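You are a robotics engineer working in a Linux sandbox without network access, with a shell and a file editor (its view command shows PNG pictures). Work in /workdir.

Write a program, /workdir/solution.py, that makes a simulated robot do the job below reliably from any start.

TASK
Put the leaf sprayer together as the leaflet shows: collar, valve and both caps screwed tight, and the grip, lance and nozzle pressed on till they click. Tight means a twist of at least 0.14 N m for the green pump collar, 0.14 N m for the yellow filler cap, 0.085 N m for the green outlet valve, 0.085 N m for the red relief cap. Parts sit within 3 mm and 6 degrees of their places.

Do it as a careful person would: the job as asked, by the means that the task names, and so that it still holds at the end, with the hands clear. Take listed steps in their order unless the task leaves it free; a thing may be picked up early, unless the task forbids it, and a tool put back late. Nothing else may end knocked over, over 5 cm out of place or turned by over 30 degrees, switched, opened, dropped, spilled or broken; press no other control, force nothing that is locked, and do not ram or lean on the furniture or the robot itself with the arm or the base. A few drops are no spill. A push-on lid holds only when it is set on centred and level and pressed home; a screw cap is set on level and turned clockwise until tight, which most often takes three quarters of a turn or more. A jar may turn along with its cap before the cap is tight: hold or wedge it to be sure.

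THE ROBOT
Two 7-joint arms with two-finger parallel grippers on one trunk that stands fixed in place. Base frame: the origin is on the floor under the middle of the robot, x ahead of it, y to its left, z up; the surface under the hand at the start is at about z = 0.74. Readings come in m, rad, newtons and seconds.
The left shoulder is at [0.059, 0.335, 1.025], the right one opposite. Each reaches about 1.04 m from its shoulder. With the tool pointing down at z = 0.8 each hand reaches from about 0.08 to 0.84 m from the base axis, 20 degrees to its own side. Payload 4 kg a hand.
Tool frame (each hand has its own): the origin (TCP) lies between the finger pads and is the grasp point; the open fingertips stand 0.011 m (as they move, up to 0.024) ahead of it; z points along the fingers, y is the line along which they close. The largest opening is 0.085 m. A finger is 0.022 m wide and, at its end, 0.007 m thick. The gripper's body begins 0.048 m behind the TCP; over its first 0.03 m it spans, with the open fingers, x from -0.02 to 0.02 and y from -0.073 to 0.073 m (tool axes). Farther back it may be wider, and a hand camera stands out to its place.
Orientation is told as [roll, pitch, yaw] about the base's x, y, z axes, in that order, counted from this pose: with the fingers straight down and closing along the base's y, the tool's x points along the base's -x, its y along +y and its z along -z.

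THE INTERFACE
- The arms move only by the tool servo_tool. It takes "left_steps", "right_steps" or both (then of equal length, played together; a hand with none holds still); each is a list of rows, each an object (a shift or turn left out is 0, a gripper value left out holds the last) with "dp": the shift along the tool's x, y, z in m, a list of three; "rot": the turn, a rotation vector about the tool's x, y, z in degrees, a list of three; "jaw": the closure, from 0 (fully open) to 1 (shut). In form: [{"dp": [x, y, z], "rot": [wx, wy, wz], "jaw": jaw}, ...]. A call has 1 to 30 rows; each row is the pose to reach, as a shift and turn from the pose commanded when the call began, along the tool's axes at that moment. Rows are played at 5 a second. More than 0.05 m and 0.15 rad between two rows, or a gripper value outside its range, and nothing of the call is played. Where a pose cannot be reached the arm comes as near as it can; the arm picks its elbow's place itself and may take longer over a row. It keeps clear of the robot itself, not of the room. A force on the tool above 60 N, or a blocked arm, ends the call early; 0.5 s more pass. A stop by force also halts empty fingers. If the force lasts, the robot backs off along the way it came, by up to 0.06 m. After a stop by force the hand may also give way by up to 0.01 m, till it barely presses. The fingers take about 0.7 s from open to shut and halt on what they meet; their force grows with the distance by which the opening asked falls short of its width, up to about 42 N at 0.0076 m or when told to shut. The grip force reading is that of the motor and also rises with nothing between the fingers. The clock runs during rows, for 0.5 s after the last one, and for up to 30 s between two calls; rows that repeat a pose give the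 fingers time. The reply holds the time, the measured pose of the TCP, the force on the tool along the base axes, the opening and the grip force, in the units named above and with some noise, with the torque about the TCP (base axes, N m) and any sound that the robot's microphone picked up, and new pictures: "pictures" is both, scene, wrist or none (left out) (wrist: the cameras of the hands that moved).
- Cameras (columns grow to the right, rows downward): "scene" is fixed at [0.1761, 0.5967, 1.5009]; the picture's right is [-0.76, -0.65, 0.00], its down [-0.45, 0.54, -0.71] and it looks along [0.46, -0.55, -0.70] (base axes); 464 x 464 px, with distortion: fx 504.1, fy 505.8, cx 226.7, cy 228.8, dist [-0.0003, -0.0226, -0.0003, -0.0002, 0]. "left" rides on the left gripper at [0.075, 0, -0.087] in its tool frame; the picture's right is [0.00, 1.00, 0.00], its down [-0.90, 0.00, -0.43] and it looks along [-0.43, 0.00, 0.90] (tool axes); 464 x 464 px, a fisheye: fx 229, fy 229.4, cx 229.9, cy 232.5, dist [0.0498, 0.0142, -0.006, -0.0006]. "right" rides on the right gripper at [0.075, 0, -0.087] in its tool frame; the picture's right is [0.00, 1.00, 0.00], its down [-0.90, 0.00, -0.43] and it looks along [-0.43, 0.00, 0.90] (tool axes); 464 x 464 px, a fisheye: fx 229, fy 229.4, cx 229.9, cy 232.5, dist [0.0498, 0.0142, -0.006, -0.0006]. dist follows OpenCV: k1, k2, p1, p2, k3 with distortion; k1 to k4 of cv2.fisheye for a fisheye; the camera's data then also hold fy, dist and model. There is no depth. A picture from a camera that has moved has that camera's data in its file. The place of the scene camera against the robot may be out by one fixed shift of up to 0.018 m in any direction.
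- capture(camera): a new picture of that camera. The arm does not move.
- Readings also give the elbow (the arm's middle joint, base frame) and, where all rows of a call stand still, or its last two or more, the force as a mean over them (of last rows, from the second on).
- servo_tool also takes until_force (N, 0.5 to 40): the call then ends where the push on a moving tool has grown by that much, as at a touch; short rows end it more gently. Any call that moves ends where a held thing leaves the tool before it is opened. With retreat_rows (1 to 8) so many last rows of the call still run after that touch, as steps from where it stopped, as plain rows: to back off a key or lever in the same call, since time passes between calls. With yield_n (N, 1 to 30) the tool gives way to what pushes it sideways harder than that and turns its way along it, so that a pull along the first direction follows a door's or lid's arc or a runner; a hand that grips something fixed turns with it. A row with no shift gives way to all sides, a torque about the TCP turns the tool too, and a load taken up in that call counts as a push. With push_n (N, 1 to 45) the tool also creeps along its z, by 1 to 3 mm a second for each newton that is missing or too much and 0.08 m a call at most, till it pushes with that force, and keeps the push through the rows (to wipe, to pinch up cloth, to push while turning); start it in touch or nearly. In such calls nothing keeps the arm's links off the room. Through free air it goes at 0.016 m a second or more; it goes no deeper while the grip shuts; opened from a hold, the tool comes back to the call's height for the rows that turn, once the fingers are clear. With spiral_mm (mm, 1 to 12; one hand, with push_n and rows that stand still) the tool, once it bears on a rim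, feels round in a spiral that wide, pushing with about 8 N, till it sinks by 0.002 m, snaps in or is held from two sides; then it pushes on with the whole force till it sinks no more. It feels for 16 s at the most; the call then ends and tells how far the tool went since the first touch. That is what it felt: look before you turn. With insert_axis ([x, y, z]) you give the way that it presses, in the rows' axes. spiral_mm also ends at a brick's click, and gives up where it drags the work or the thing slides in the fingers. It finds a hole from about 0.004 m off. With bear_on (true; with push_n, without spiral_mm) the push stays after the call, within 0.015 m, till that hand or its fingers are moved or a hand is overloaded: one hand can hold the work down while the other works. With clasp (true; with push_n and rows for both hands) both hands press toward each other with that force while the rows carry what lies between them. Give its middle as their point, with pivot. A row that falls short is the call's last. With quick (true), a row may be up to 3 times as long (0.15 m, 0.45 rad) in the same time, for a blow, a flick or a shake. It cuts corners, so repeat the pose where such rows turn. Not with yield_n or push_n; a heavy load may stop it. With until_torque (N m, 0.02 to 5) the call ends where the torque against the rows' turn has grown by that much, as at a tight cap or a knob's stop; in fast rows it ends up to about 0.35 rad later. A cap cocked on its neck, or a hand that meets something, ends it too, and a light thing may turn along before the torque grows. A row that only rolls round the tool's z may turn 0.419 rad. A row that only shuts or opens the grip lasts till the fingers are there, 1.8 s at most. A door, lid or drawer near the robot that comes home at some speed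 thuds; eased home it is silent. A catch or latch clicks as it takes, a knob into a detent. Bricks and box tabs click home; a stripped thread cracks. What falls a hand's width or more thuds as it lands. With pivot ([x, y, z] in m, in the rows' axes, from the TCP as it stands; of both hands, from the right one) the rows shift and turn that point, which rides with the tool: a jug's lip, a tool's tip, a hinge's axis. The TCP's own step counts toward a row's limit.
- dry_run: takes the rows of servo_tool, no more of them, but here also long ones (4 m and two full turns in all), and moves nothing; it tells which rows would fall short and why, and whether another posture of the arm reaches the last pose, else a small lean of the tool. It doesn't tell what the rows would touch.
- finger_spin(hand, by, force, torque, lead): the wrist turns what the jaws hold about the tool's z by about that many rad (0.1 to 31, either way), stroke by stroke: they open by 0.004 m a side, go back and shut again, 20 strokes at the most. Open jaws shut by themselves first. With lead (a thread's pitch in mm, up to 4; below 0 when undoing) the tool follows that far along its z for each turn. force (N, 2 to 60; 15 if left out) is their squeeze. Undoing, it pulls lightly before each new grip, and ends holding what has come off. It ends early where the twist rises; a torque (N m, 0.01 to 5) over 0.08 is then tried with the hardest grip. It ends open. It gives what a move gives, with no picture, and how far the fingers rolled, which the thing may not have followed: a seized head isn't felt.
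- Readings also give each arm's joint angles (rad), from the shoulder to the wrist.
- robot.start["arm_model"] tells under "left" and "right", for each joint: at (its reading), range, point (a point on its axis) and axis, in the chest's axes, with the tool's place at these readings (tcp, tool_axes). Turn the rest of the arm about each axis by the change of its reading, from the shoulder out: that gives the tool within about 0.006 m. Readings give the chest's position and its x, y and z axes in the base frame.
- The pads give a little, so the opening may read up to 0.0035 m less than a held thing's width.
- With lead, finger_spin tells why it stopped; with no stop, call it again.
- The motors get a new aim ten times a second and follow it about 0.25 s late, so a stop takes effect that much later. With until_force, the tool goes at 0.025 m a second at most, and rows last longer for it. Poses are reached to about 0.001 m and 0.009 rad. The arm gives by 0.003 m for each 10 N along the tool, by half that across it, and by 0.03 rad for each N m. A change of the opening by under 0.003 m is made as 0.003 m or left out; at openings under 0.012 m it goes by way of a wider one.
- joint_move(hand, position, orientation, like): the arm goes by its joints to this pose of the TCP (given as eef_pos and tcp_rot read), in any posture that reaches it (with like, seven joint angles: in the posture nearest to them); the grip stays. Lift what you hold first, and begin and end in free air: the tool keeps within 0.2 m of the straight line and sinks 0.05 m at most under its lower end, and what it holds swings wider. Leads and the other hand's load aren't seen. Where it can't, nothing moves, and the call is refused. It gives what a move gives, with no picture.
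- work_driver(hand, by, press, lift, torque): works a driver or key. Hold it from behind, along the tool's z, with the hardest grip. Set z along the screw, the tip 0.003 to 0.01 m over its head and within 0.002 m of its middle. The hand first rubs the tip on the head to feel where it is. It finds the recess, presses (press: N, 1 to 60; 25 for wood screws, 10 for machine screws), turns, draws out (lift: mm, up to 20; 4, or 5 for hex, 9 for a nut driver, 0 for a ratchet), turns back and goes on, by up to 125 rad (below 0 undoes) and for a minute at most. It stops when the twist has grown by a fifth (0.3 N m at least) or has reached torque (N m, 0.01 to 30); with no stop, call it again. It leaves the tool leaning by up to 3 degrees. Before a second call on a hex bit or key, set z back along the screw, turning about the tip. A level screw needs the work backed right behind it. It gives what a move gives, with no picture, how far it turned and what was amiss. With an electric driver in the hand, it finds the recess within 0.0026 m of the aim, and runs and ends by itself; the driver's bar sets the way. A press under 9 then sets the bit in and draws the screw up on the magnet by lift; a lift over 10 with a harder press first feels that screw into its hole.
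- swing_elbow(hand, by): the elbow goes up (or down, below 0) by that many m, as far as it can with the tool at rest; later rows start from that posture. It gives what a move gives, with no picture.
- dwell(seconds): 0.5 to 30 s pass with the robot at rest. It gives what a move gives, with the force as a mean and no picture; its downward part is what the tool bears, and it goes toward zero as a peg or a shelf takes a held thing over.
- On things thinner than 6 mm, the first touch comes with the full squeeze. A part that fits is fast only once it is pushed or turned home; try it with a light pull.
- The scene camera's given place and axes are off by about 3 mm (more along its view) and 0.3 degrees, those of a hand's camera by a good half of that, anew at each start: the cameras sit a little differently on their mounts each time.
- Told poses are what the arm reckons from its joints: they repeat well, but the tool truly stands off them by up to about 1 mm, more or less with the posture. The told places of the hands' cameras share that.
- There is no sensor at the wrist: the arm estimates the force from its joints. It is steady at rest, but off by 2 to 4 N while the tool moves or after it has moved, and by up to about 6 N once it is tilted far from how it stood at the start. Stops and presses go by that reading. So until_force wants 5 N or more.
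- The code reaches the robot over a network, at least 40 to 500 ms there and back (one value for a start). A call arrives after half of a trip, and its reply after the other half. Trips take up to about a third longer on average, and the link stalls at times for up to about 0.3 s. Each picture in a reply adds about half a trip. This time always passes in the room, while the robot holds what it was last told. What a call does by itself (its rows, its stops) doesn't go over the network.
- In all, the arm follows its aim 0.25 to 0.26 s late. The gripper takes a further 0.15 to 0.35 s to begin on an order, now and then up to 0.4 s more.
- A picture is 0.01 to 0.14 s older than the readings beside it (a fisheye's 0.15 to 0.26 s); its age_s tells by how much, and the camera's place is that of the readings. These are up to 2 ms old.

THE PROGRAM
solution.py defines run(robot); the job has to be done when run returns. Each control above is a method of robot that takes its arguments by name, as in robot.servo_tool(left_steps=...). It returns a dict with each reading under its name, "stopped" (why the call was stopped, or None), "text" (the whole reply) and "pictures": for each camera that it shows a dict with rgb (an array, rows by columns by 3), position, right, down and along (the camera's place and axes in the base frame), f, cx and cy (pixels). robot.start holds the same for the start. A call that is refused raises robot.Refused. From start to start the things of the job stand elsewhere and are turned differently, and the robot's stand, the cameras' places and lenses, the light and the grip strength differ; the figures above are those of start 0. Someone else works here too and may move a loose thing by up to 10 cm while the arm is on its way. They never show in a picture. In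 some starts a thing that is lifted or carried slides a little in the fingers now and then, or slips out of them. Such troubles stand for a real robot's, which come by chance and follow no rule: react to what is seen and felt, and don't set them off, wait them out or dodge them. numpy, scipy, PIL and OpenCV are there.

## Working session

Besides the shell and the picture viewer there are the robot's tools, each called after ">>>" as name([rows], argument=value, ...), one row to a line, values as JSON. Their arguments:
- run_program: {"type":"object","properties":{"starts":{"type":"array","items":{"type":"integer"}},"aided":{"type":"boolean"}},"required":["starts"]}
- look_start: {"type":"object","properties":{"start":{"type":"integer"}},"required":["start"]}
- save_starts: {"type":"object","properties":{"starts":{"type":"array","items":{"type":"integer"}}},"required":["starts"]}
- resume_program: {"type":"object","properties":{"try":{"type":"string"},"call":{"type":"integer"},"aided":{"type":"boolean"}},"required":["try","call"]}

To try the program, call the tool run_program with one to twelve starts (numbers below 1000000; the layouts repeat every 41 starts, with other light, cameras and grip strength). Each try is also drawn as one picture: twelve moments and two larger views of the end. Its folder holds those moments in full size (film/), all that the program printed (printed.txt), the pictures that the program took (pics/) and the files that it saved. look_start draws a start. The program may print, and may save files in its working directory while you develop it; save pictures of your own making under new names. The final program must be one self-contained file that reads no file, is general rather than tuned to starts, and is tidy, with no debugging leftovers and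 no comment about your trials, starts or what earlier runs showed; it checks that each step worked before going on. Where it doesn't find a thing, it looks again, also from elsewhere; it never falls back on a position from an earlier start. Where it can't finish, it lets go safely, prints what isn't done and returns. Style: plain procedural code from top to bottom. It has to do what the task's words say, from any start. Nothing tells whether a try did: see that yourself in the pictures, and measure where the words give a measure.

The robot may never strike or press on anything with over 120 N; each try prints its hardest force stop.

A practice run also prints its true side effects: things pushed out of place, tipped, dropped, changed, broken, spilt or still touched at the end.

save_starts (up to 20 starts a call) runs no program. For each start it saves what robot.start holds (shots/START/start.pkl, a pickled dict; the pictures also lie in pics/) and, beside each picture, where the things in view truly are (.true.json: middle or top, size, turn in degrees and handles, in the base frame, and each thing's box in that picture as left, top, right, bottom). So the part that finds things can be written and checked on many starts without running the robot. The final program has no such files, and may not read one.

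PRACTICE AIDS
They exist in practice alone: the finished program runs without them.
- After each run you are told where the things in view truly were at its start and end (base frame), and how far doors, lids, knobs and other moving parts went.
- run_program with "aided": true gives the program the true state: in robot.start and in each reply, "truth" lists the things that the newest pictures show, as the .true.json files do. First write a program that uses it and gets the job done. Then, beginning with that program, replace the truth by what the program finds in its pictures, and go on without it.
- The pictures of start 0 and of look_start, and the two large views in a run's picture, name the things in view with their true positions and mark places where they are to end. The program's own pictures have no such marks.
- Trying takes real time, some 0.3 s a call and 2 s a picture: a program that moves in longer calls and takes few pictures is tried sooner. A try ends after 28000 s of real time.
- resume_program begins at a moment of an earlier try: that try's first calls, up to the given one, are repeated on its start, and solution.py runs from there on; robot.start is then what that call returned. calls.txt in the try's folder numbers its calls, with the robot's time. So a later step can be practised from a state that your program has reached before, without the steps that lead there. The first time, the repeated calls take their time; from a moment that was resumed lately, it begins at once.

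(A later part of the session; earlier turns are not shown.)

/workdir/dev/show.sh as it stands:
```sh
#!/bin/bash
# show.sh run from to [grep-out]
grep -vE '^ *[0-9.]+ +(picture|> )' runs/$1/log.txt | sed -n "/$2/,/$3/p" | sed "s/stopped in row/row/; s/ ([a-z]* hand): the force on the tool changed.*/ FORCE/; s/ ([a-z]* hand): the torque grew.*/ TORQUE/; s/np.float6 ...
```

View /tmp/m.png

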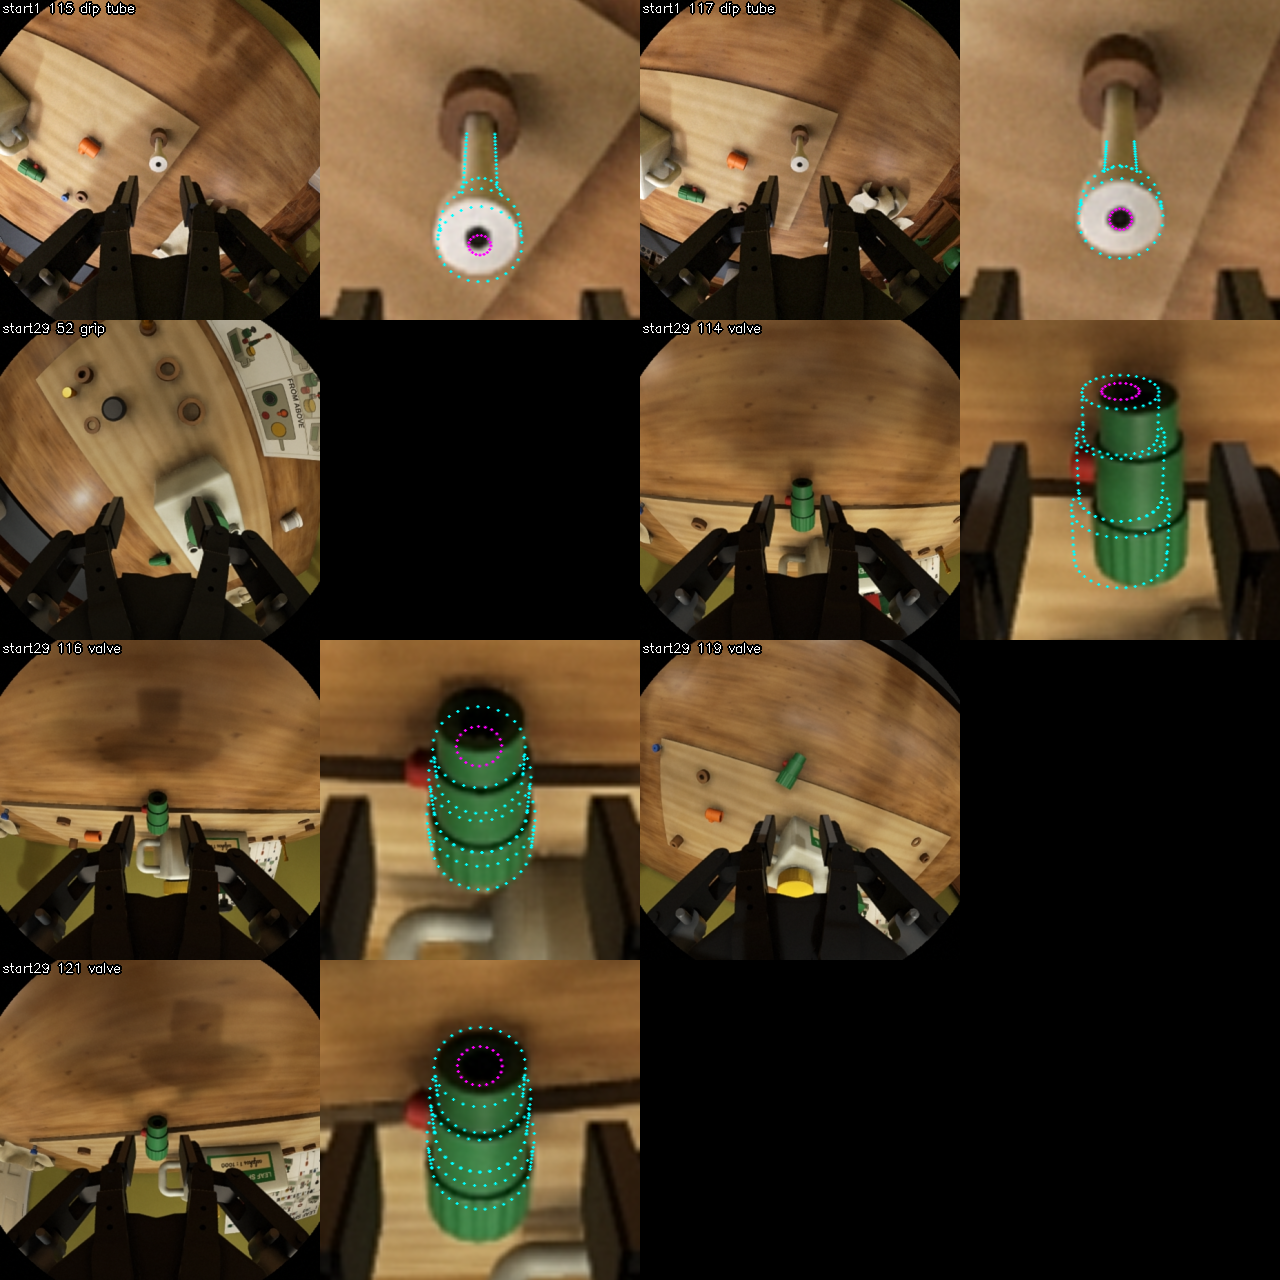

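```bash
cd /workdir; dev/show.sh 019_start0 'MOUNT valve' 'MOUNT lance' | grep -v "^ *[0-9.]* travel" | head -60
```

```text
 771.6 === MOUNT valve call 353
 771.6 plan_move right slant 27 lean 68 w 30
 778.5 #354 r 22 p [-58. -397. 144.3] sl 27 yaw -165.4 F [-0.1 0.5 -1.9] Tz -0.06 w 30.0 
 780.5 #355 r 5 p [-63.3 -402.7 61.6] sl 27 yaw -168.3 F [2.3 1.1 -1.2] Tz 0.09 w 30.0 
 780.5 look_closely True sup 0.58 err [-3.2 -0.7 1.1] tilt 95/94
 784.3 #357 r 10 uf7 p [-69.4 -386.1 26.6] sl 27 yaw -168.8 F [-1. 1.9 -0.3] Tz 0.00 w 30.0 STOP row 10 FORCE
 785.8 #358 r 3 p [-61.7 -402.4 62.4] sl 27 yaw -168.9 F [0. 1.2 -2.2] Tz -0.08 w 30.0 
 785.8 TROUBLE in take the fingers met something on their way to the valve
 790.9 #359 r 20 p [-14.7 -9.3 225.1] sl 0 yaw -69.9 F [-2.9 -0.2 -0.8] Tz 0.12 w 30.0 
 790.9 track_tank True sup 0.78 at [649.3 -106. 747.9] -13.7 err [-0.4 -0.8 -0.7] -0.7
 790.9 track_tank True sup 0.78 at [649.3 -106. 747.9] -13.7 err [-0.4 -0.8 -0.7] -0.7
 790.9 look_at_seat True [0. 0.1 -0.1] tilt 0.1 sup 0.49 TRUE seat [0.3 -0.7 15.4] tilt 0 relyaw 60
 790.9 === MOUNT valve call 360
 790.9 plan_move right slant 27 lean 68 w 30
 797.1 #361 r 20 p [-63.5 -402.9 61.3] sl 27 yaw -168.6 F [0.5 0.4 -1. ] Tz 0.02 w 30.0 
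 797.1 look_closely True sup 0.57 err [-3.5 -0.8 1.1] tilt 95/94
 801.1 #363 r 11 uf7 p [-71.3 -385.2 25.8] sl 27 yaw -168.6 F [-2.1 -1.3 -0.2] Tz -0.09 w 30.0 STOP row 11 FORCE
 802.6 #364 r 3 p [-63.9 -402.7 62.7] sl 27 yaw -168.6 F [-2.5 2.2 -2.8] Tz -0.17 w 30.0 
 802.6 TROUBLE in take the fingers met something on their way to the valve
 807.6 #365 r 20 p [-14.8 -9.6 224.9] sl 0 yaw -70.1 F [-0.7 0.4 -0.5] Tz 0.06 w 30.0 
 807.6 track_tank True sup 0.79 at [649.4 -106.2 747.7] -13.7 err [-0.3 -1. -0.9] -0.7
 807.6 track_tank True sup 0.79 at [649.4 -106.2 747.7] -13.7 err [-0.3 -1. -0.9] -0.7
 807.6 look_at_seat True [0. 0.1 -0.5] tilt 0.1 sup 0.49 TRUE seat [0.3 -0.7 15.4] tilt 0 relyaw 60
 807.6 === MOUNT valve call 366
 807.6 plan_move right slant 27 lean 68 w 30
 813.9 #367 r 20 p [-63.8 -402.6 61.8] sl 27 yaw -168.5 F [-0.5 0.8 -2.3] Tz -0.16 w 30.0 
 813.9 look_closely True sup 0.65 err [-3.1 -1.6 0.5] tilt 92/94
 817.9 #369 r 11 uf7 p [-71.3 -384.9 26.3] sl 25 yaw -168.5 F [-0.9 1.4 -1.3] Tz -0.17 w 30.0 STOP row 11 FORCE
 819.4 #370 r 3 p [-64.2 -401.3 64.4] sl 25 yaw -168.5 F [-0.7 0.5 -2.1] Tz 0.05 w 30.0 
 819.4 TROUBLE in take the fingers met something on their way to the valve
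 824.1 #371 r 19 p [-15. -9.2 225.1] sl 0 yaw -70.2 F [-1.1 -0.6 -1.5] Tz 0.24 w 30.0 
 824.1 track_tank True sup 0.80 at [649.5 -106.2 747.5] -13.7 err [-0.2 -1. -1.1] -0.7
 824.1 track_tank True sup 0.80 at [649.5 -106.2 747.5] -13.7 err [-0.2 -1. -1.1] -0.7
 824.1 look_at_seat True [0. 0.1 -0.5] tilt 0.1 sup 0.49 TRUE seat [0.3 -0.7 15.4] tilt 0 relyaw 60
 824.1 === MOUNT valve call 372
 824.1 plan_move right slant 19 lean 80 w 37
 830.0 #373 r 19 p [-84.5 -396. 65.9] sl 19 yaw -169.1 F [0.2 -2.2 0.8] Tz 0.07 w 37.2 
 830.0 look_closely True sup 0.62 err [-3. -1.7 1. ] tilt 92/94
 833.8 #375 r 11 uf7 p [-78.7 -383.3 24.2] sl 19 yaw -169.6 F [-0.3 1.2 0. ] Tz -0.18 w 37.2 
 835.5 #376 r 1 p [-78.4 -383.1 24.4] sl 19 yaw -169.6 F [0.5 -0.4 -0.9] Tz 0.03 w 20.8 
 837.1 #377 r 4 p [-78.3 -383.1 58.9] sl 19 yaw -169.6 F [-2. -0.3 -3. ] Tz -0.04 w 20.8 
 843.9 #378 r 27 p [43.5 -38.9 251.2] sl 76 yaw -0.5 F [0.3 -1.1 -1.6] Tz -0.34 w 20.8 
 845.7 #379 r 5 p [42.2 -19.6 200.3] sl 80 yaw 4.3 F [1.1 0.1 1.4] Tz -0.19 w 20.8 
 845.7 look_in_hand sup 0.63 moved [-0.2 -0.1 -0. ] [-0. 0.1 -0.1] err [2.5 -2.2 -0.1] tilt 0/2 | before err [2.5 -2.2 0.1] tilt 0/2
 845.7 track_tank True sup 0.67 at [650.5 -106.1 748.4] -12.6 err [0.7 -0.9 -0.2] 0.4
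 850.3 #381 r 12 uf7 p [41.9 -19.1 169.1] sl 80 yaw 4.4 F [0.1 -0.4 0.5] Tz -0.39 w 20.8 STOP row 12 FORCE
 850.3 lower z 106.7
 851.6 #382 r 1 p [41.9 -19.2 169. ] sl 80 yaw 4.3 F [0.3 -0.7 -0.1] Tz -0.37 w 29.2 
 853.4 #383 r 4 p [54.8 -61.8 176.7] sl 80 yaw 4.3 F [1.4 1.5 -1.7] Tz -0.12 w 29.2 
 853.4 track_tank True sup 0.75 at [650. -105.1 748.5] -13.0 err [-0.7 -1. -0.1] -0.0
 853.4 look_at_seat True [0.2 -0.6 -0.3] tilt 1.2 sup 0.71 TRUE seat [-2.8 -0.4 105.9] tilt 0 relyaw -11
 853.4 plan_stroke right lean 0 yaw 550 span 320
 860.0 #385 r 22 p [35.8 -0.4 217.6] sl 0 yaw 87.0 F [-0.9 -0.2 -2.7] Tz 0.18 w 29.2 
 860.0 track_tank True sup 0.75 at [649.9 -105.1 748.3] -13.1 err [-0.9 -0.9 -0.3] -0.1
 863.6 #387 r 10 uf7 p [36.2 -0.3 177.4] sl 0 yaw 87.0 F [-1.9 0.2 -1.1] Tz 0.09 w 29.2 
 865.3 #388 r 1 p [36. -0. 177.7] sl 0 yaw 87.0 F [-1.9 0.2 -0.6] Tz 0.09 w 20.4 
 866.7 #389 r 3 p [35.9 -0.1 177.6] sl 0 yaw 87.0 F [-0.7 1.1 4.7] Tz 0.09 w 20.4 
 870.6 #390 r 15 p [36.8 0.7 176.8] sl 0 yaw -23.1 F [0.7 1.5 6.3] Tz 0.15 w 20.4 
 870.6 track_tank True sup 0.14 at [649.7 -105. 747.6] -13.3 err [-0. 0.2 -1. ] -0.3 cpu 2.1
 870.6 tank_follows 0.3 turned 110 rel (-122.0, -103.0, 105.9) cpu 2.1
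```

```bash
cd /workdir; grep -n "TROUBLE\|MOUNT" runs/019_start12/log.txt | cut -c1-120; grep -B14 -A8 "TROUBLE in travel the left" runs/019_start12/log.txt | grep -v "picture\|> " | cut -c1-260
```

```text
45:  55.1 === MOUNT seal call 30
69: 112.3 === MOUNT barrel call 42
93: 143.3 === MOUNT ball call 54
114: 164.9 === MOUNT plunger call 65
141: 204.8 === MOUNT collar call 81
264: 345.6 === MOUNT grip call 152
277: 365.0  TROUBLE in travel the left hand was stopped on its way
278: 365.0  TROUBLE in insert the left hand was stopped on its way
287: 370.7 === MOUNT grip call 163
391: 497.1  TROUBLE in insert the grip does not come to its seat
402: 511.0 === MOUNT grip call 237
430: 541.6 === MOUNT poppet call 252
452: 564.4 === MOUNT strainer call 263
501: 629.7 === MOUNT red cap call 289
670: 805.9 === MOUNT yellow cap call 393
785: 938.6 === MOUNT dip tube call 460
847:1015.7  TROUBLE in insert the dip tube does not come to its seat
858:1030.5 === MOUNT dip tube call 508
878:1056.1 === MOUNT dip tube call 516
896:1079.2  TROUBLE in travel the robot refused a move (it found no way there; nothing moved)
897:1079.2  TROUBLE in set_down the robot refused a move (it found no way there; nothing moved)
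908:1094.2 === MOUNT dip tube call 531
942:1141.1 === MOUNT valve call 547
1041:1280.3 === MOUNT lance call 606
1066:1314.4 === MOUNT filter call 620
1088:1338.7 === MOUNT nozzle call 631
 345.6  #152 servo r 3  p [ -0.2  59.4 180. ] sl 0 yaw -25.2 F [ 0.7  0.7 -0.4] Tz 0.02 w 63.1 q [ 1.  -0.1  1.5  0.7]  
 345.6 === MOUNT grip call 152
 345.6 plan_move left slant 8 lean 8 w 56 cpu 0.2
 350.5   #153 servo r 18  p [-126.1 -471.7  251.4] sl 0 yaw -0.0 F [ 1.2  0.3 -1.2] Tz 0.04 w 63.1 q [ 0.4 -0.2  1.3  2. ]  
 354.8  #154 servo l 17  p [ 98.5 339.4  80.8] sl 8 yaw -93.3 F [ 0.4  0.4 -0.4] Tz -0.09 w 55.7 q [ 1.1  0.1  1.2 -0.1]  
 354.8  look_closely True sup 0.79 err [-0.1  1.1  0.1] tilt 0/0 cpu 0.1
 358.3  #156 servo l 10 {'until_force': 7} p [102.7 340.4  35.7] sl 8 yaw -93.3 F [ 0.2 -0.6 -0.5] Tz 0.15 w 55.7 q [ 1.2  0.1  1.2 -0.1]  
 360.3  #157 servo l 1  p [102.7 340.2  36.5] sl 8 yaw -93.3 F [-0.3 -0.2  0.2] Tz 0.10 w 40.0 q [ 1.2  0.1  1.2 -0.1]  
 362.0  #158 servo l 4  p [102.9 340.3  70.5] sl 8 yaw -93.3 F [ 0.8  0.2 -0.8] Tz 0.17 w 40.0 q [ 1.2  0.1  1.2 -0.1]  
 365.0  #159 servo l 14  p [ 38.2 152.5 228.4] sl 8 yaw -114.5 F [0.6 0.8 1. ] Tz -0.13 w 0.0 q [1.  0.  1.5 0. ] HEARD thud STOP stopped in row 9 (left hand): the held thing left the tool; the commanded pose is now the measured one
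 365.0  TROUBLE in travel the left hand was stopped on its way
 365.0  TROUBLE in insert the left hand was stopped on its way
 366.5   #160 servo l 1  p [ 38.3 152.9 228.4] sl 8 yaw -114.4 F [1.1 1.6 0.7] Tz 0.04 w 7.9 q [1.  0.  1.5 0. ]  
 368.2   #161 servo l 4  p [ 32.  154.8 272.7] sl 8 yaw -114.4 F [-0.7 -0.1  0.8] Tz -0.07 w 7.9 q [1.  0.  1.7 0. ]  
 370.7   #162 servo l 8  p [-30.2  25.5 218.8] sl 12 yaw -149.8 F [-0.6  0.   0.5] Tz 0.00 w 7.9 q [ 0.9 -0.1  1.3  0.4]  
```

```bash
cd /workdir; dev/show.sh 019_start12 'MOUNT grip call 163' 'MOUNT poppet' | grep -v "^ *[0-9.]* travel" | grep -v "r 4 p\|l 4 p" | head -75
```

```text
 370.7 === MOUNT grip call 163
 373.4 #164 l 6 p [-7.6 176.7 183.3] sl 12 yaw -149.4 F [-0.2 -0.6 0.4] Tz 0.02 w 7.9 
 373.4 track_tank True sup 0.89 at [652.5 -101.1 748.5] -5.7 err [-0.7 0.5 -0.1] -0.7
 373.4 search_parts missing []
 373.4 plan_move None
 373.4 plan_move None
 373.4 plan_move left slant 45 lean 135 w 56 cpu 1.9
 380.0 #166 l 10 p [106.4 197.4 59.4] sl 45 yaw -165.2 F [-1.1 -0.7 0.1] Tz -0.02 w 56.1 
 380.0 look_closely True sup 0.72 err [0.3 2.1 0.1] tilt 180/180
 383.4 #168 l 10 uf7 p [117.5 169.9 27.6] sl 45 yaw -165.3 F [-0.6 -0.4 0.5] Tz 0.00 w 56.1 
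 385.6 #169 l 1 p [117.7 169.8 28.3] sl 45 yaw -165.2 F [-0.1 -0.7 0.1] Tz 0.06 w 40.0 
 394.5 #171 l 30 p [-193.8 93.3 36.2] sl 45 yaw -40.1 F [1. -0.3 0.7] Tz -0.04 w 39.6 
 395.5 #172 l 1 p [-194.3 93.3 36.4] sl 45 yaw -40.2 F [0.9 -0.9 0.7] Tz 0.04 w 39.6 
 395.5 look_in_hand sup 0.85 moved [1.3 -0.4 4. ] [0.4 -1.4 0.4] err [-1.8 -1.4 -1.1] tilt 89/89 | before err [-0.3 -0.3 2.7] tilt 90/89
 397.4 #174 l 2 p [-192.9 94.1 40.2] sl 43 yaw -39.3 F [-0.1 -0.5 0.1] Tz 0.26 w 39.6 
 397.4 look_in_hand sup 0.84 moved [0. 0.2 0. ] [-0. -0. -0.] err [-1.7 -0.9 -1.7] tilt 90/91 | before err [-1.9 -0.7 -1.6] tilt 90/91
 400.1 #176 l 7 uf7 p [-192.1 94.6 31.2] sl 44 yaw -39.3 F [0.7 2.4 3.1] Tz -0.04 w 37.6 STOP row 7 FORCE
 401.6 #177 l 1 p [-193.5 93.7 30.1] sl 44 yaw -39.4 F [1.1 0.8 1.3] Tz -0.10 w 46.4 
 403.3 look_closely True sup 0.77 err [-1.4 -1.3 -1.1] tilt 100/90
 403.3 plan_move left slant 66 lean 34 w 56
 411.4 #180 l 30 p [-233.9 27.7 71.1] sl 66 yaw -37.2 F [1.7 2.6 0.5] Tz 0.11 w 56.3 
 412.7 #181 l 2 p [-233.5 27.8 34.6] sl 66 yaw -37.2 F [0.3 2.2 0.2] Tz -0.01 w 56.3 
 412.7 look_closely True sup 0.68 err [-0.7 0.1 -0.8] tilt 97/90
 416.3 #183 l 11 uf7 p [-211. 64.5 18.3] sl 63 yaw -35.2 F [0.8 2.8 0.9] Tz 0.08 w 56.3 
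 418.3 #184 l 1 p [-211.1 64.1 18.6] sl 63 yaw -35.2 F [0.9 2.7 0.9] Tz 0.06 w 39.2 
 426.5 #186 l 27 p [-8.2 65.2 217.2] sl 34 yaw 38.7 F [0. 0.4 1.9] Tz -0.04 w 39.2 
 426.5 look_in_hand sup 0.71 moved [3.2 0.2 0. ] [-0.1 -0. 0. ] err [-1.2 2.7 1.6] tilt 0/8 | before err [0.3 0.5 3.4] tilt 0/8
 428.3 #188 l 2 p [-6. 62.9 219.2] sl 34 yaw 38.7 F [-0.5 0.7 2.3] Tz -0.08 w 39.2 
 428.3 look_in_hand sup 0.72 moved [0.3 0.3 0. ] [-0.1 -0.1 0.1] err [-1.1 2.6 1.4] tilt 0/8 | before err [-1.2 2.2 1.6] tilt 0/8
 428.3 track_tank True sup 0.85 at [653.6 -101. 748.2] -5.7 err [0.4 0.6 -0.4] -0.7
 431.7 #190 l 15 uf7 p [-5.2 63.1 206.1] sl 34 yaw 38.8 F [-1.7 0.5 2. ] Tz -0.10 w 39.2 STOP row 9 FORCE
 431.7 lower z 169.4
 444.5 #198 l 1 p [-5.1 62.8 206. ] sl 34 yaw 38.8 F [-1.3 1.7 -0.7] Tz -0.14 w 39.2 
 444.5 feel_for_hole None
 445.8 #199 l 2 p [-5.2 63.1 211.7] sl 34 yaw 38.8 F [-1.4 1.7 -0.3] Tz -0.04 w 39.2 
 447.0 #200 l 2 p [-5.5 62.4 220. ] sl 34 yaw 38.8 F [0.6 -0.2 0.3] Tz -0.20 w 39.2 
 447.0 look_in_hand sup 0.71 moved [0.6 -0.1 0. ] [0. -0. -0.] err [-1.9 3.4 1.6] tilt 0/7 | before err [-1.6 3.1 1.9] tilt 0/7
 447.0 track_tank True sup 0.87 at [653.8 -100.9 748.4] -5.8 err [-0.4 0.7 -0.2] -0.8
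 450.2 #202 l 15 uf7 p [-4.9 62.5 205.9] sl 34 yaw 38.8 F [-0.5 -0.5 1.9] Tz 0.02 w 39.2 STOP row 8 FORCE
 450.2 lower z 168.8
 461.9 feel_for_hole [-1.7 2.6 0. ]
 464.4 #210 l 8 uf7 p [-7. 65.5 196.4] sl 34 yaw 38.9 F [-1.1 -0.3 0.5] Tz -0.02 w 39.2 STOP row 8 FORCE
 464.4 lower z 159.3
 477.2 #218 l 1 p [-7.6 65.5 196.2] sl 34 yaw 38.8 F [-1.2 0. 0.9] Tz 0.09 w 39.2 
 477.2 feel_for_hole None
 478.4 #219 l 2 p [-7.5 65.1 212. ] sl 34 yaw 38.8 F [-1.2 0.1 0.6] Tz 0.17 w 39.2 
 479.7 #220 l 2 p [-5. 62.6 220. ] sl 34 yaw 38.8 F [-2. -0.2 0.6] Tz 0.03 w 39.2 
 479.7 look_in_hand sup 0.73 moved [-0.3 -0.1 -0. ] [-0. 0. 0.] err [-1. 2.4 1. ] tilt 0/6 | before err [-1.1 2.6 0.8] tilt 0/6
 479.7 track_tank True sup 0.86 at [654. -100.8 748.2] -5.7 err [-0.2 0.8 -0.4] -0.7
 482.9 #222 l 15 uf7 p [-4.7 63.1 205.9] sl 34 yaw 38.8 F [-1.5 0.4 2.2] Tz 0.02 w 39.2 STOP row 9 FORCE
 482.9 lower z 169.0
 495.7 #230 l 1 p [-5.2 62.7 206. ] sl 34 yaw 38.8 F [-1.5 0.5 0.8] Tz 0.09 w 39.2 
 495.7 feel_for_hole None
 497.1 #231 l 2 p [-4.4 63.1 212. ] sl 34 yaw 38.8 F [-1.8 0.4 -0.3] Tz -0.02 w 39.2 
 497.1 TROUBLE in insert the grip does not come to its seat
 500.9 #232 l 14 p [-192.3 -11.5 69.2] sl 34 yaw -15.3 F [0.4 -1. 0.3] Tz -0.05 w 39.2 
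 503.8 #233 l 10 uf7 p [-191.5 -11.4 30.3] sl 34 yaw -15.3 F [-0.5 -0.7 3.9] Tz 0.05 w 39.2 
 505.2 #234 l 1 p [-191.5 -11.4 28.4] sl 34 yaw -15.3 F [-0.3 -0.8 1.8] Tz 0.00 w 47.3 
 511.0 #236 l 16 p [-37.2 10.1 219.6] sl 12 yaw -90.8 F [-0.6 0.3 0.3] Tz -0.11 w 47.3 
 511.0 track_tank True sup 0.92 at [654.2 -101.1 748.4] -5.5 err [-0. 0.5 -0.2] -0.5
 511.0 === MOUNT grip call 237
 513.7 #238 l 6 p [-210.9 -19.1 181.9] sl 0 yaw -90.0 F [0.4 -1.1 -0.9] Tz 0.01 w 47.3 
 513.7 track_tank True sup 0.61 at [653. -101.7 748.7] -5.4 err [-1.2 -0.1 0.1] -0.4
 513.7 search_parts missing []
 513.7 plan_move left slant 8 lean 8 w 56
 516.2 look_closely True sup 0.83 err [0.3 0.8 -0.5] tilt 0/0
 520.1 #242 l 12 uf7 p [-195.8 -21.9 27.5] sl 8 yaw -89.9 F [0. 0.1 0.3] Tz 0.04 w 56.1 
 522.2 #243 l 1 p [-196.1 -22. 27.2] sl 8 yaw -89.8 F [0.6 -0.2 -0.3] Tz 0.09 w 39.6 
 527.5 #245 l 13 p [-3. 58.5 219.2] sl 8 yaw -110.3 F [-0.3 -0.3 0.2] Tz -0.01 w 39.6 
 527.5 look_in_hand sup 0.63 moved [-0.4 -0.4 -0. ] [0. -0.1 0. ] err [-0.2 0.4 -0.1] tilt 0/0 | before err [0.1 -0.1 -0. ] tilt 0/0
 527.5 track_tank True sup 0.92 at [654.2 -100.9 748.3] -5.6 err [-0. 0.7 -0.3] -0.6
 532.3 #247 l 15 uf7 p [-1.9 57.5 192.6] sl 8 yaw -110.3 F [-0.9 1.4 0.9] Tz -0.18 w 39.6 STOP row 15 FORCE
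 532.3 lower z 156.2
 534.6 #248 l 7 p [-2. 57.5 191.7] sl 8 yaw -110.2 F [-0.1 1.4 13.7] Tz -0.04 w 39.6 
 536.6 #249 l 6 p [-2.7 57.1 190. ] sl 8 yaw -110.1 F [-0.3 2. 21.5] Tz -0.19 w 39.6 HEARD snap 
```

```bash
cd /workdir; dev/show.sh 019_start12 'MOUNT dip tube call 460' 'MOUNT valve' | grep -v "^ *[0-9.]* travel" | grep -v "r 4 p\|l 4 p" | head -75
```

```text
 938.6 === MOUNT dip tube call 460
 938.6 plan_move right slant 8 lean 8 w 35
 942.1 #461 r 10 p [184.9 -310.2 164.5] sl 8 yaw -81.5 F [2.2 0.7 -0.4] Tz 0.00 w 35.2 
 942.1 look_closely True sup 0.76 err [-8. 1.5 -1. ] tilt 8/0
 946.2 #463 r 11 uf7 p [191.9 -306.8 118.7] sl 3 yaw -81.3 F [0.9 -0.3 -1.5] Tz 0.12 w 35.2 
 947.9 #464 r 1 p [192.1 -307.1 119.1] sl 3 yaw -81.3 F [0.9 -0.4 -1.3] Tz 0.11 w 18.7 
 953.9 #466 r 15 p [35.6 -2.6 248.5] sl 8 yaw -29.9 F [1.3 -1.2 -1.1] Tz 0.15 w 18.5 
 956.9 #467 swing r 0 p [36. -3.2 248.3] sl 8 yaw -30.1 F [1.2 0.5 -0.1] Tz 0.07 w 18.5 
 956.9 look_in_hand sup 0.30 moved [-1.7 -0. -0. ] [-0. 0.1 -0. ] err [-4.3 -8.5 -3.7] tilt 0/8 | before err [-3.5 -7.1 -3.5] tilt 0/8
 956.9 track_tank True sup 0.84 at [652.8 -103.4 748.4] -15.3 err [-1.8 1. -0.2] -0.3
 961.4 #469 r 30 uf7 p [36.3 -0.4 211.7] sl 8 yaw -30.0 F [1.5 1.3 0.2] Tz 0.02 w 18.5 STOP row 15 FORCE
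 961.4 lower z 91.3
 974.1 #477 r 1 p [36.3 0.2 210.7] sl 8 yaw -30.0 F [2.5 0.7 -2. ] Tz 0.00 w 17.6 
 974.1 feel_for_hole None
 975.6 #478 r 3 p [35.9 -0. 240.5] sl 8 yaw -30.0 F [1.5 0.9 -1.4] Tz 0.03 w 17.6 
 977.0 #479 r 2 p [35.5 -1.6 248.1] sl 8 yaw -30.5 F [1.2 0.9 -2.3] Tz 0.00 w 17.6 
 977.0 look_in_hand sup 0.32 moved [-0.7 -0.1 -0. ] [0.2 0. 0. ] err [-5.6 -7.5 -4.9] tilt 0/8 | before err [-5. -7. -4.8] tilt 0/8
 977.0 track_tank True sup 0.83 at [653.9 -103.8 748.3] -15.3 err [-0.7 -0.5 -0.3] -0.3
 981.4 #481 r 30 uf7 p [36.2 0.2 210.6] sl 8 yaw -30.5 F [0.3 0.4 0. ] Tz 0.00 w 17.6 STOP row 14 FORCE
 981.4 lower z 90.2
 994.1 #489 r 1 p [36.3 0.8 210.7] sl 8 yaw -30.6 F [0.9 0.5 -0.2] Tz -0.01 w 17.6 
 994.1 feel_for_hole None
 995.6 #490 r 3 p [36.6 0.8 240. ] sl 8 yaw -30.6 F [0.6 0.4 -2.6] Tz -0.04 w 17.6 
 997.0 #491 r 2 p [36. 0. 247.9] sl 8 yaw -30.1 F [1.4 0.1 -2.3] Tz 0.03 w 17.6 
 997.0 look_in_hand sup 0.31 moved [-0.4 -0.1 -0. ] [0.1 0. 0. ] err [-5.6 -7.3 -5.2] tilt 0/7 | before err [-5.2 -7.1 -5.2] tilt 0/7
 997.0 track_tank True sup 0.82 at [654. -103.7 748.3] -15.3 err [-0.6 -0.3 -0.3] -0.3
1001.5 #493 r 30 uf7 p [36.4 1.1 210.5] sl 8 yaw -30.1 F [1. 0.8 0.1] Tz -0.03 w 17.6 STOP row 15 FORCE
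1001.5 lower z 90.1
1014.2 #501 r 1 p [35.9 1.1 210.3] sl 8 yaw -30.1 F [1.6 0.8 -0.9] Tz -0.03 w 17.6 
1014.2 feel_for_hole None
1015.7 #502 r 3 p [36.5 1.6 239.7] sl 8 yaw -30.2 F [1.9 0.7 -1.9] Tz 0.12 w 17.6 
1015.7 TROUBLE in insert the dip tube does not come to its seat
1020.7 #503 r 20 p [-292.3 105.7 152.6] sl 8 yaw 45.0 F [1.6 1.3 -1.6] Tz 0.19 w 17.6 
1023.6 #504 r 10 uf7 p [-291.8 105.6 112.3] sl 8 yaw 45.0 F [0.6 0.6 -2.1] Tz 0.09 w 17.6 
1025.0 #505 r 1 p [-291.9 105.3 112.1] sl 8 yaw 45.0 F [0.6 0.6 -2. ] Tz 0.09 w 25.5 
1030.5 #507 r 13 p [8.1 -16.5 224.6] sl 0 yaw 10.3 F [0.5 0.4 -2.1] Tz 0.04 w 25.5 
1030.5 track_tank True sup 0.81 at [653.4 -104. 748.6] -15.3 err [-1.2 -0.6 0. ] -0.3
1030.5 === MOUNT dip tube call 508
1034.5 #509 r 12 p [-273.4 105.1 182. ] sl 0 yaw 69.9 F [0.6 0. -0.7] Tz -0.03 w 25.5 
1034.5 track_tank False sup 0.00 at [653.4 -104. 748.6] -15.3 err [-1.2 -0.6 0. ] -0.3
1034.5 search_parts missing ['dip tube']
1040.2 #511 r 20 p [-307.8 102.2 181.1] sl 0 yaw -85.6 F [1.9 2. -0.7] Tz 0.10 w 25.5 
1041.5 #512 r 2 p [-309.1 101.8 181.5] sl 0 yaw -90.1 F [0.8 0.9 -1.8] Tz 0.06 w 25.5 
1041.5 track_tank False sup 0.00 at [653.4 -104. 748.6] -15.3 err [-1.2 -0.6 0. ] -0.3
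1041.5 search_parts missing []
1041.5 plan_move None cpu 1.4
1041.5 plan_move None cpu 2.1
1041.5 plan_move None cpu 4.2
1053.6 #514 r 12 p [-12.4 13.3 224.8] sl 0 yaw -150.1 F [1.4 0.9 -1.6] Tz 0.10 w 25.5 
1056.1 #515 swing r 0 p [-12.4 13.4 225.2] sl 0 yaw -150.0 F [1.3 1. -3. ] Tz -0.02 w 25.5 
1056.1 track_tank True sup 0.84 at [654.6 -104.4 748.3] -15.2 err [-0. -1.1 -0.3] -0.2
1056.1 === MOUNT dip tube call 516
1060.3 #517 r 13 p [-259.7 153.4 181.6] sl 0 yaw -110.2 F [0.9 0.6 -1.5] Tz 0.10 w 25.5 
1060.3 track_tank False sup 0.00 at [654.6 -104.4 748.3] -15.2 err [-0. -1.1 -0.3] -0.2
1060.3 search_parts missing []
1060.3 plan_move None cpu 2.0
1060.3 plan_move right slant 16 lean 80 w 35 cpu 1.1
1066.4 #519 r 6 p [-195.5 117.4 66.8] sl 16 yaw -123.8 F [-0.3 0.5 -1.3] Tz -0.05 w 35.6 
1066.4 look_closely True sup 0.73 err [1.1 -0.7 0.2] tilt 87/87
1070.1 #521 r 11 uf7 p [-197.7 129.5 23.7] sl 16 yaw -124.2 F [0.6 0.7 -0.5] Tz 0.06 w 35.6 
1071.6 #522 r 1 p [-197.8 129.4 23.7] sl 16 yaw -124.2 F [0.5 0.6 -0.4] Tz 0.05 w 18.0 
1078.1 #524 r 27 p [-276.1 272. 315. ] sl 73 yaw -107.0 F [3.7 0.5 0. ] Tz -0.34 w 18.0 
1079.2 #525 r 1 p [-276. 271.7 314.8] sl 73 yaw -107.0 F [3.6 0.2 -0.7] Tz -0.31 w 18.0 
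1079.2 TROUBLE in travel the robot refused a move (it found no way there; nothing moved)
1079.2 TROUBLE in set_down the robot refused a move (it found no way there; nothing moved)
1082.7 #526 r 11 p [-235.4 61.2 135.3] sl 80 yaw -135.3 F [2.3 1.2 -1.9] Tz -0.38 w 18.0 
1085.6 #527 r 10 uf7 p [-234.9 61. 96.5] sl 80 yaw -135.3 F [2.2 0.2 3.2] Tz -0.36 w 18.0 
1087.5 #528 r 1 p [-234.9 61. 96.4] sl 80 yaw -135.3 F [2.5 0.5 -1.2] Tz -0.35 w 25.5 
1094.2 #530 r 20 p [-12.3 11.6 224.8] sl 0 yaw -150.3 F [0.8 1.2 -0.9] Tz -0.04 w 25.5 
1094.2 track_tank True sup 0.84 at [654.7 -104.3 748.2] -15.2 err [0.1 -0.9 -0.4] -0.2
1094.2 === MOUNT dip tube call 531
1097.6 #532 r 9 p [-227.6 61.6 181.5] sl 0 yaw -150.3 F [1.7 1.2 -1.1] Tz 0.08 w 25.5 
1097.6 track_tank True sup 0.85 at [654.8 -104.8 749. ] -15.5 err [0.2 -1.5 0.4] -0.5
1097.6 search_parts missing []
1097.6 plan_move left slant 42 lean 45 w 35 cpu 4.4
```

```bash
cd /workdir; dev/show.sh 019_start10 'MOUNT red cap' 'plan_stroke' | grep -v "^ *[0-9.]* travel" | grep -v "r 4 p\|l 4 p" | head -60; dev/show.sh 019_start10 'MOUNT nozzle' 'FINAL' | grep -v "^ *[0-9.]* travel" | grep -v "r 4 p\|l 4 p" | head -40
```

```text
 384.1 === MOUNT red cap call 184
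 384.1 plan_move right slant 45 lean 45 w 46
 390.0 #185 r 20 p [-29.2 -496.2 52.3] sl 45 yaw -172.2 F [-0.9 0. 2. ] Tz 0.14 w 45.9 
 390.0 look_closely False sup 0.38 err [-0.5 0.4 0.7] tilt 90/90
 393.3 #187 r 11 p [-46.6 -431.4 183.4] sl 0 yaw -170.0 F [-0.8 -1.3 -0.4] Tz -0.04 w 45.9 
 393.3 track_tank False sup 0.00 at [600.6 -43.2 747.5] -6.3
 393.3 search_parts missing []
 393.3 TROUBLE in take the red cap was not where it had been
 397.3 #189 r 14 p [-18.8 -1.8 224.3] sl 0 yaw -89.8 F [-0.7 -0.9 -0.4] Tz 0.08 w 45.9 
 397.3 track_tank True sup 0.69 at [600.4 -43.3 748.3] -6.4 err [-1.2 0.4 -0.3] -0.4
 397.3 track_tank True sup 0.69 at [600.4 -43.3 748.3] -6.4 err [-1.2 0.4 -0.3] -0.4
 397.3 look_at_seat True [-0. -0.1 -1.7] tilt 0.3 sup 0.71 TRUE seat [0.1 -0.1 93.4] tilt 0 relyaw -5
 397.3 === MOUNT red cap call 190
 397.3 plan_move right slant 34 lean 56 w 46
 403.1 #191 r 19 p [-51. -406.1 58. ] sl 34 yaw 7.0 F [1.2 0. 0.4] Tz -0.16 w 45.9 
 403.1 look_closely True sup 0.51 err [-0.8 1.6 0.7] tilt 90/90
 406.2 #193 r 11 uf7 p [-45.5 -430.1 20.3] sl 34 yaw 7.0 F [1. 1.1 0.2] Tz -0.20 w 45.9 
 408.0 #194 r 1 p [-45.6 -429.8 20.5] sl 34 yaw 7.1 F [1.3 1.2 -0. ] Tz -0.17 w 29.1 
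 414.9 #196 r 23 p [-26.1 -9.2 169.7] sl 56 yaw 38.9 F [-0.5 0.2 0.2] Tz 0.25 w 29.1 
 414.9 look_in_hand sup 0.34 moved [0.7 -0.2 0. ] [0. 0. 0.] err [-0.6 0.4 2.3] tilt 0/180 | before err [-0.2 0.2 1.7] tilt 0/180
 414.9 track_tank True sup 0.72 at [600.2 -43.7 748.5] -6.1 err [-1.5 -0. -0.1] -0.1
 417.4 #198 r 12 uf7 p [-26. -9.6 155.2] sl 56 yaw 38.9 F [-0.5 1.2 2.1] Tz 0.13 w 28.8 STOP row 8 FORCE
 417.4 lower z 123.4
 428.5 #206 r 1 p [-26.5 -9.3 155.4] sl 56 yaw 38.9 F [-1.3 -0.6 1.2] Tz -0.05 w 28.8 
 428.5 feel_for_hole None
 429.6 #207 r 2 p [-26.4 -9.3 161.5] sl 56 yaw 39.0 F [-1.5 0.8 0.3] Tz -0.12 w 28.8 
 430.7 #208 r 2 p [-26.2 -9.6 169.7] sl 56 yaw 39.0 F [0.1 1.1 -0.1] Tz 0.20 w 28.8 
 430.7 look_in_hand sup 0.41 moved [0.1 -0.3 0. ] [0. 0. 0.] err [-0.3 0.3 1.5] tilt 0/180 | before err [-0. 0.5 1.4] tilt 0/180
 430.7 track_tank True sup 0.73 at [600.3 -43.7 748.5] -5.9 err [-1.4 -0. -0.1] 0.1
 433.4 #210 r 12 uf7 p [-25.3 -10.3 155.3] sl 56 yaw 39.0 F [-1.4 1.6 0.5] Tz 0.10 w 28.8 STOP row 8 FORCE
 433.4 lower z 123.7
 444.5 #218 r 1 p [-25.3 -10. 155.3] sl 56 yaw 38.9 F [-0.2 1.5 -0.9] Tz 0.16 w 28.8 
 444.5 feel_for_hole None
 445.6 #219 r 2 p [-25.4 -10.7 161.4] sl 56 yaw 39.0 F [0.4 0.7 -1.8] Tz 0.07 w 28.8 
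 446.9 #220 r 3 p [-27.9 -12.1 169.2] sl 56 yaw 24.4 F [-1. 0.6 0.9] Tz 0.05 w 28.8 
 446.9 look_in_hand sup 0.36 moved [0.1 -0.5 0. ] [0.1 -0. 0.1] err [-0.6 -0.2 2.2] tilt 0/180 | before err [-0.1 -0.1 2.1] tilt 0/180
 446.9 track_tank True sup 0.78 at [599.9 -43.5 748.5] -6.2 err [-1.8 0.2 -0.1] -0.2
 449.5 #222 r 12 uf7 p [-27.8 -11.6 155.1] sl 56 yaw 24.4 F [-0.8 0.3 1.5] Tz -0.01 w 28.8 STOP row 8 FORCE
 449.5 lower z 123.6
 460.5 #230 r 1 p [-27.3 -11.5 155.1] sl 56 yaw 24.3 F [0.1 -1.4 2.4] Tz 0.03 w 28.8 
 460.5 feel_for_hole None
 461.6 #231 r 2 p [-28.1 -11.3 161.1] sl 56 yaw 24.3 F [-1. 0.5 0.1] Tz 0.06 w 28.8 
 461.6 TROUBLE in insert the red cap does not come to its seat
 465.0 #232 r 13 p [-205.4 110.4 64. ] sl 56 yaw 30.3 F [0.1 0.3 0.5] Tz 0.07 w 28.8 
 467.6 #233 r 10 uf7 p [-204.9 111. 25.3] sl 56 yaw 30.3 F [0.1 0.2 4.2] Tz 0.24 w 28.8 
 469.1 #234 r 1 p [-205.1 111. 25.2] sl 56 yaw 30.4 F [0. 0.9 0.6] Tz 0.21 w 37.2 
 474.7 #236 r 16 p [10.5 -14.4 225.4] sl 0 yaw 29.8 F [0.1 -1.1 0.6] Tz 0.01 w 37.2 
 474.7 track_tank True sup 0.79 at [599.6 -43.6 748.5] -6.5 err [-2.1 0.1 -0.1] -0.5
 474.7 track_tank True sup 0.79 at [599.6 -43.5 748.5] -6.5 err [-2.1 0.1 -0.1] -0.5
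 474.7 look_at_seat True [0.2 0.2 0.8] tilt 0.3 sup 0.68 TRUE seat [-0.8 -0.2 93.4] tilt 0 relyaw -9
 474.7 === MOUNT red cap call 237
 478.4 #238 r 12 p [-199.9 110.7 181.5] sl 0 yaw 50.0 F [0.3 -1.2 -0.1] Tz 0.14 w 37.2 
 478.4 track_tank False sup 0.00 at [599.6 -43.5 748.5] -6.5 err [-2.1 0.1 -0.1] -0.5
 478.4 search_parts missing []
 478.4 plan_move None
 478.4 plan_move None
 478.4 plan_move right slant 45 lean 135 w 46
 483.5 #240 r 12 p [-243.1 157.2 53.7] sl 45 yaw 30.0 F [-0.5 1.3 -1.5] Tz 0.04 w 45.9 
 483.5 look_closely True sup 0.67 err [-1.8 0.5 -0. ] tilt 180/180
 486.7 #242 r 11 uf7 p [-224.1 132.7 22.1] sl 45 yaw 29.9 F [0.1 0.9 0.3] Tz -0.01 w 45.9 
 990.0 === MOUNT nozzle call 538
 990.0 plan_move right slant 34 lean 56 w 40
 994.3 #539 r 11 p [143.2 -184.1 65.9] sl 34 yaw 40.0 F [-0.3 0.9 -0.3] Tz 0.12 w 40.5 
 994.3 look_closely True sup 0.81 err [-1.4 1.4 -0.1] tilt 90/90 yaw 39/39
 997.5 #541 r 11 uf7 p [119.7 -173.2 29.1] sl 34 yaw 39.5 F [0.6 -0.8 1.2] Tz 0.22 w 40.5 
 998.9 #542 r 1 p [119.6 -172.9 29.3] sl 34 yaw 39.4 F [0.5 -0.8 1.3] Tz 0.21 w 23.1 
1008.5 #544 r 28 p [49.9 -39.2 325.9] sl 51 yaw -132.0 F [-2.3 -1.6 0.8] Tz -0.05 w 0.0 
1011.8 #545 r 13 p [39.3 -16.2 275.3] sl 56 yaw 171.3 F [-2.2 0.2 1.8] Tz 0.01 w 0.0 
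1011.8 TROUBLE in insert the nozzle has slipped
1013.2 #547 r 1 p [39.4 -16.1 275.5] sl 56 yaw 171.5 F [-2.1 0.2 1.8] Tz 0.03 w 8.1 
1018.5 #549 r 15 p [-9.7 15.2 224.8] sl 0 yaw -169.9 F [-0.9 -1.5 -0.2] Tz 0.12 w 8.1 
1018.5 track_tank True sup 0.75 at [588.7 -47.4 747.7] -22.8 err [-0.2 0.2 -0.9] 0.2
1018.5 track_tank True sup 0.75 at [588.7 -47.4 747.7] -22.8 err [-0.2 0.2 -0.9] 0.2
1018.5 look_at_seat True [0.1 -0. -0.6] tilt 0.5 sup 0.93 TRUE seat [0.1 -0.4 224.9] tilt 0 relyaw -137
1018.5 === MOUNT nozzle call 550
1022.3 #551 r 12 p [-16.2 -42.4 275.7] sl 24 yaw 147.8 F [-0.7 -2.1 -0.6] Tz 0.23 w 8.1 
1022.3 track_tank True sup 0.84 at [588.8 -47.4 748.2] -22.8 err [-0.2 0.1 -0.4] 0.2
1022.3 search_parts missing []
1022.3 plan_move right slant 34 lean 56 w 40
1027.0 #553 r 14 p [128.8 -179.6 66. ] sl 34 yaw -143.0 F [0.8 -0.7 1.5] Tz 0.12 w 39.9 
1027.0 look_closely True sup 0.74 err [-0.7 1.7 0.2] tilt 90/90 yaw 36/37
1030.1 #555 r 11 uf7 p [106.5 -166.2 29.1] sl 34 yaw -144.1 F [-1. -0.8 0.5] Tz 0.07 w 39.9 
1031.4 #556 r 1 p [106.3 -166.2 28.9] sl 34 yaw -144.1 F [-0.9 -1.1 -0.1] Tz 0.03 w 23.1 
1041.0 #558 r 30 p [38.7 -16.5 275.3] sl 56 yaw -12.2 F [-2. -1.3 -0.1] Tz 0.08 w 23.1 
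1041.9 #559 r 1 p [38.8 -16.5 275.4] sl 56 yaw -12.2 F [-2.1 -1.2 0.2] Tz 0.03 w 23.1 
1045.5 #560 swing r 0 p [38.6 -16.2 275.7] sl 56 yaw -12.2 F [-2.3 -0.5 -1.4] Tz 0.03 w 23.1 
1045.5 look_in_hand sup 0.60 moved [0.7 -0.9 0. ] [-0.1 -0.3 0. ] err [-0.6 1.3 -1.1] tilt 0/0 yaw 157/-115 | before err [0.2 0.6 -1.6] tilt 0/0 yaw 157/-115
1045.5 track_tank True sup 0.64 at [587.8 -47.2 748.7] -22.1 err [-1.2 0.3 0.1] 0.9
1049.7 #562 r 16 uf7 p [40.2 -16.5 246.5] sl 57 yaw -11.3 F [-1.2 -0.7 2. ] Tz 0.23 w 23.1 STOP row 15 FORCE
1049.7 lower z 231.8
1051.5 #563 r 6 p [40.2 -16.7 243. ] sl 56 yaw -11.3 F [0.5 0.3 12. ] Tz 0.15 w 23.1 
1053.4 #564 r 6 p [40. -16.8 238.2] sl 57 yaw -11.5 F [0.9 0.1 20.4] Tz 0.14 w 23.1 HEARD snap 
1054.9 press True
1056.3 #566 r 1 p [39.9 -17. 238.1] sl 57 yaw -11.4 F [-1.4 2.1 -0.6] Tz 0.07 w 31.2 
1058.8 #568 l 2 p [-328.5 522.1 251.4] sl 0 yaw -89.9 F [-1.7 1.8 -0.9] Tz 0.02 w 23.7 
1062.3 #569 r 14 p [92.8 -516.4 251.2] sl 0 yaw -0.0 F [0.1 -0.6 -1. ] Tz -0.07 w 31.2 
1065.8 #570 r 14 p [-27.4 -53.1 309.7] sl 24 yaw 72.7 F [-0.4 -1.8 0.5] Tz 0.28 w 31.2 
1068.8 #572 r 10 p [9.7 -15.1 319.4] sl 0 yaw 10.1 F [0.1 -1.3 0.1] Tz 0.12 w 31.2 
1074.4 #574 r 23 p [-28.7 -23.2 314.1] sl 18 yaw -142.9 F [0.1 -0.8 0. ] Tz 0.23 w 31.2 
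1076.7 #575 r 8 p [-47.9 -36.6 309.9] sl 24 yaw 167.4 F [-1.4 -0.6 -0.4] Tz 0.23 w 31.2 
```

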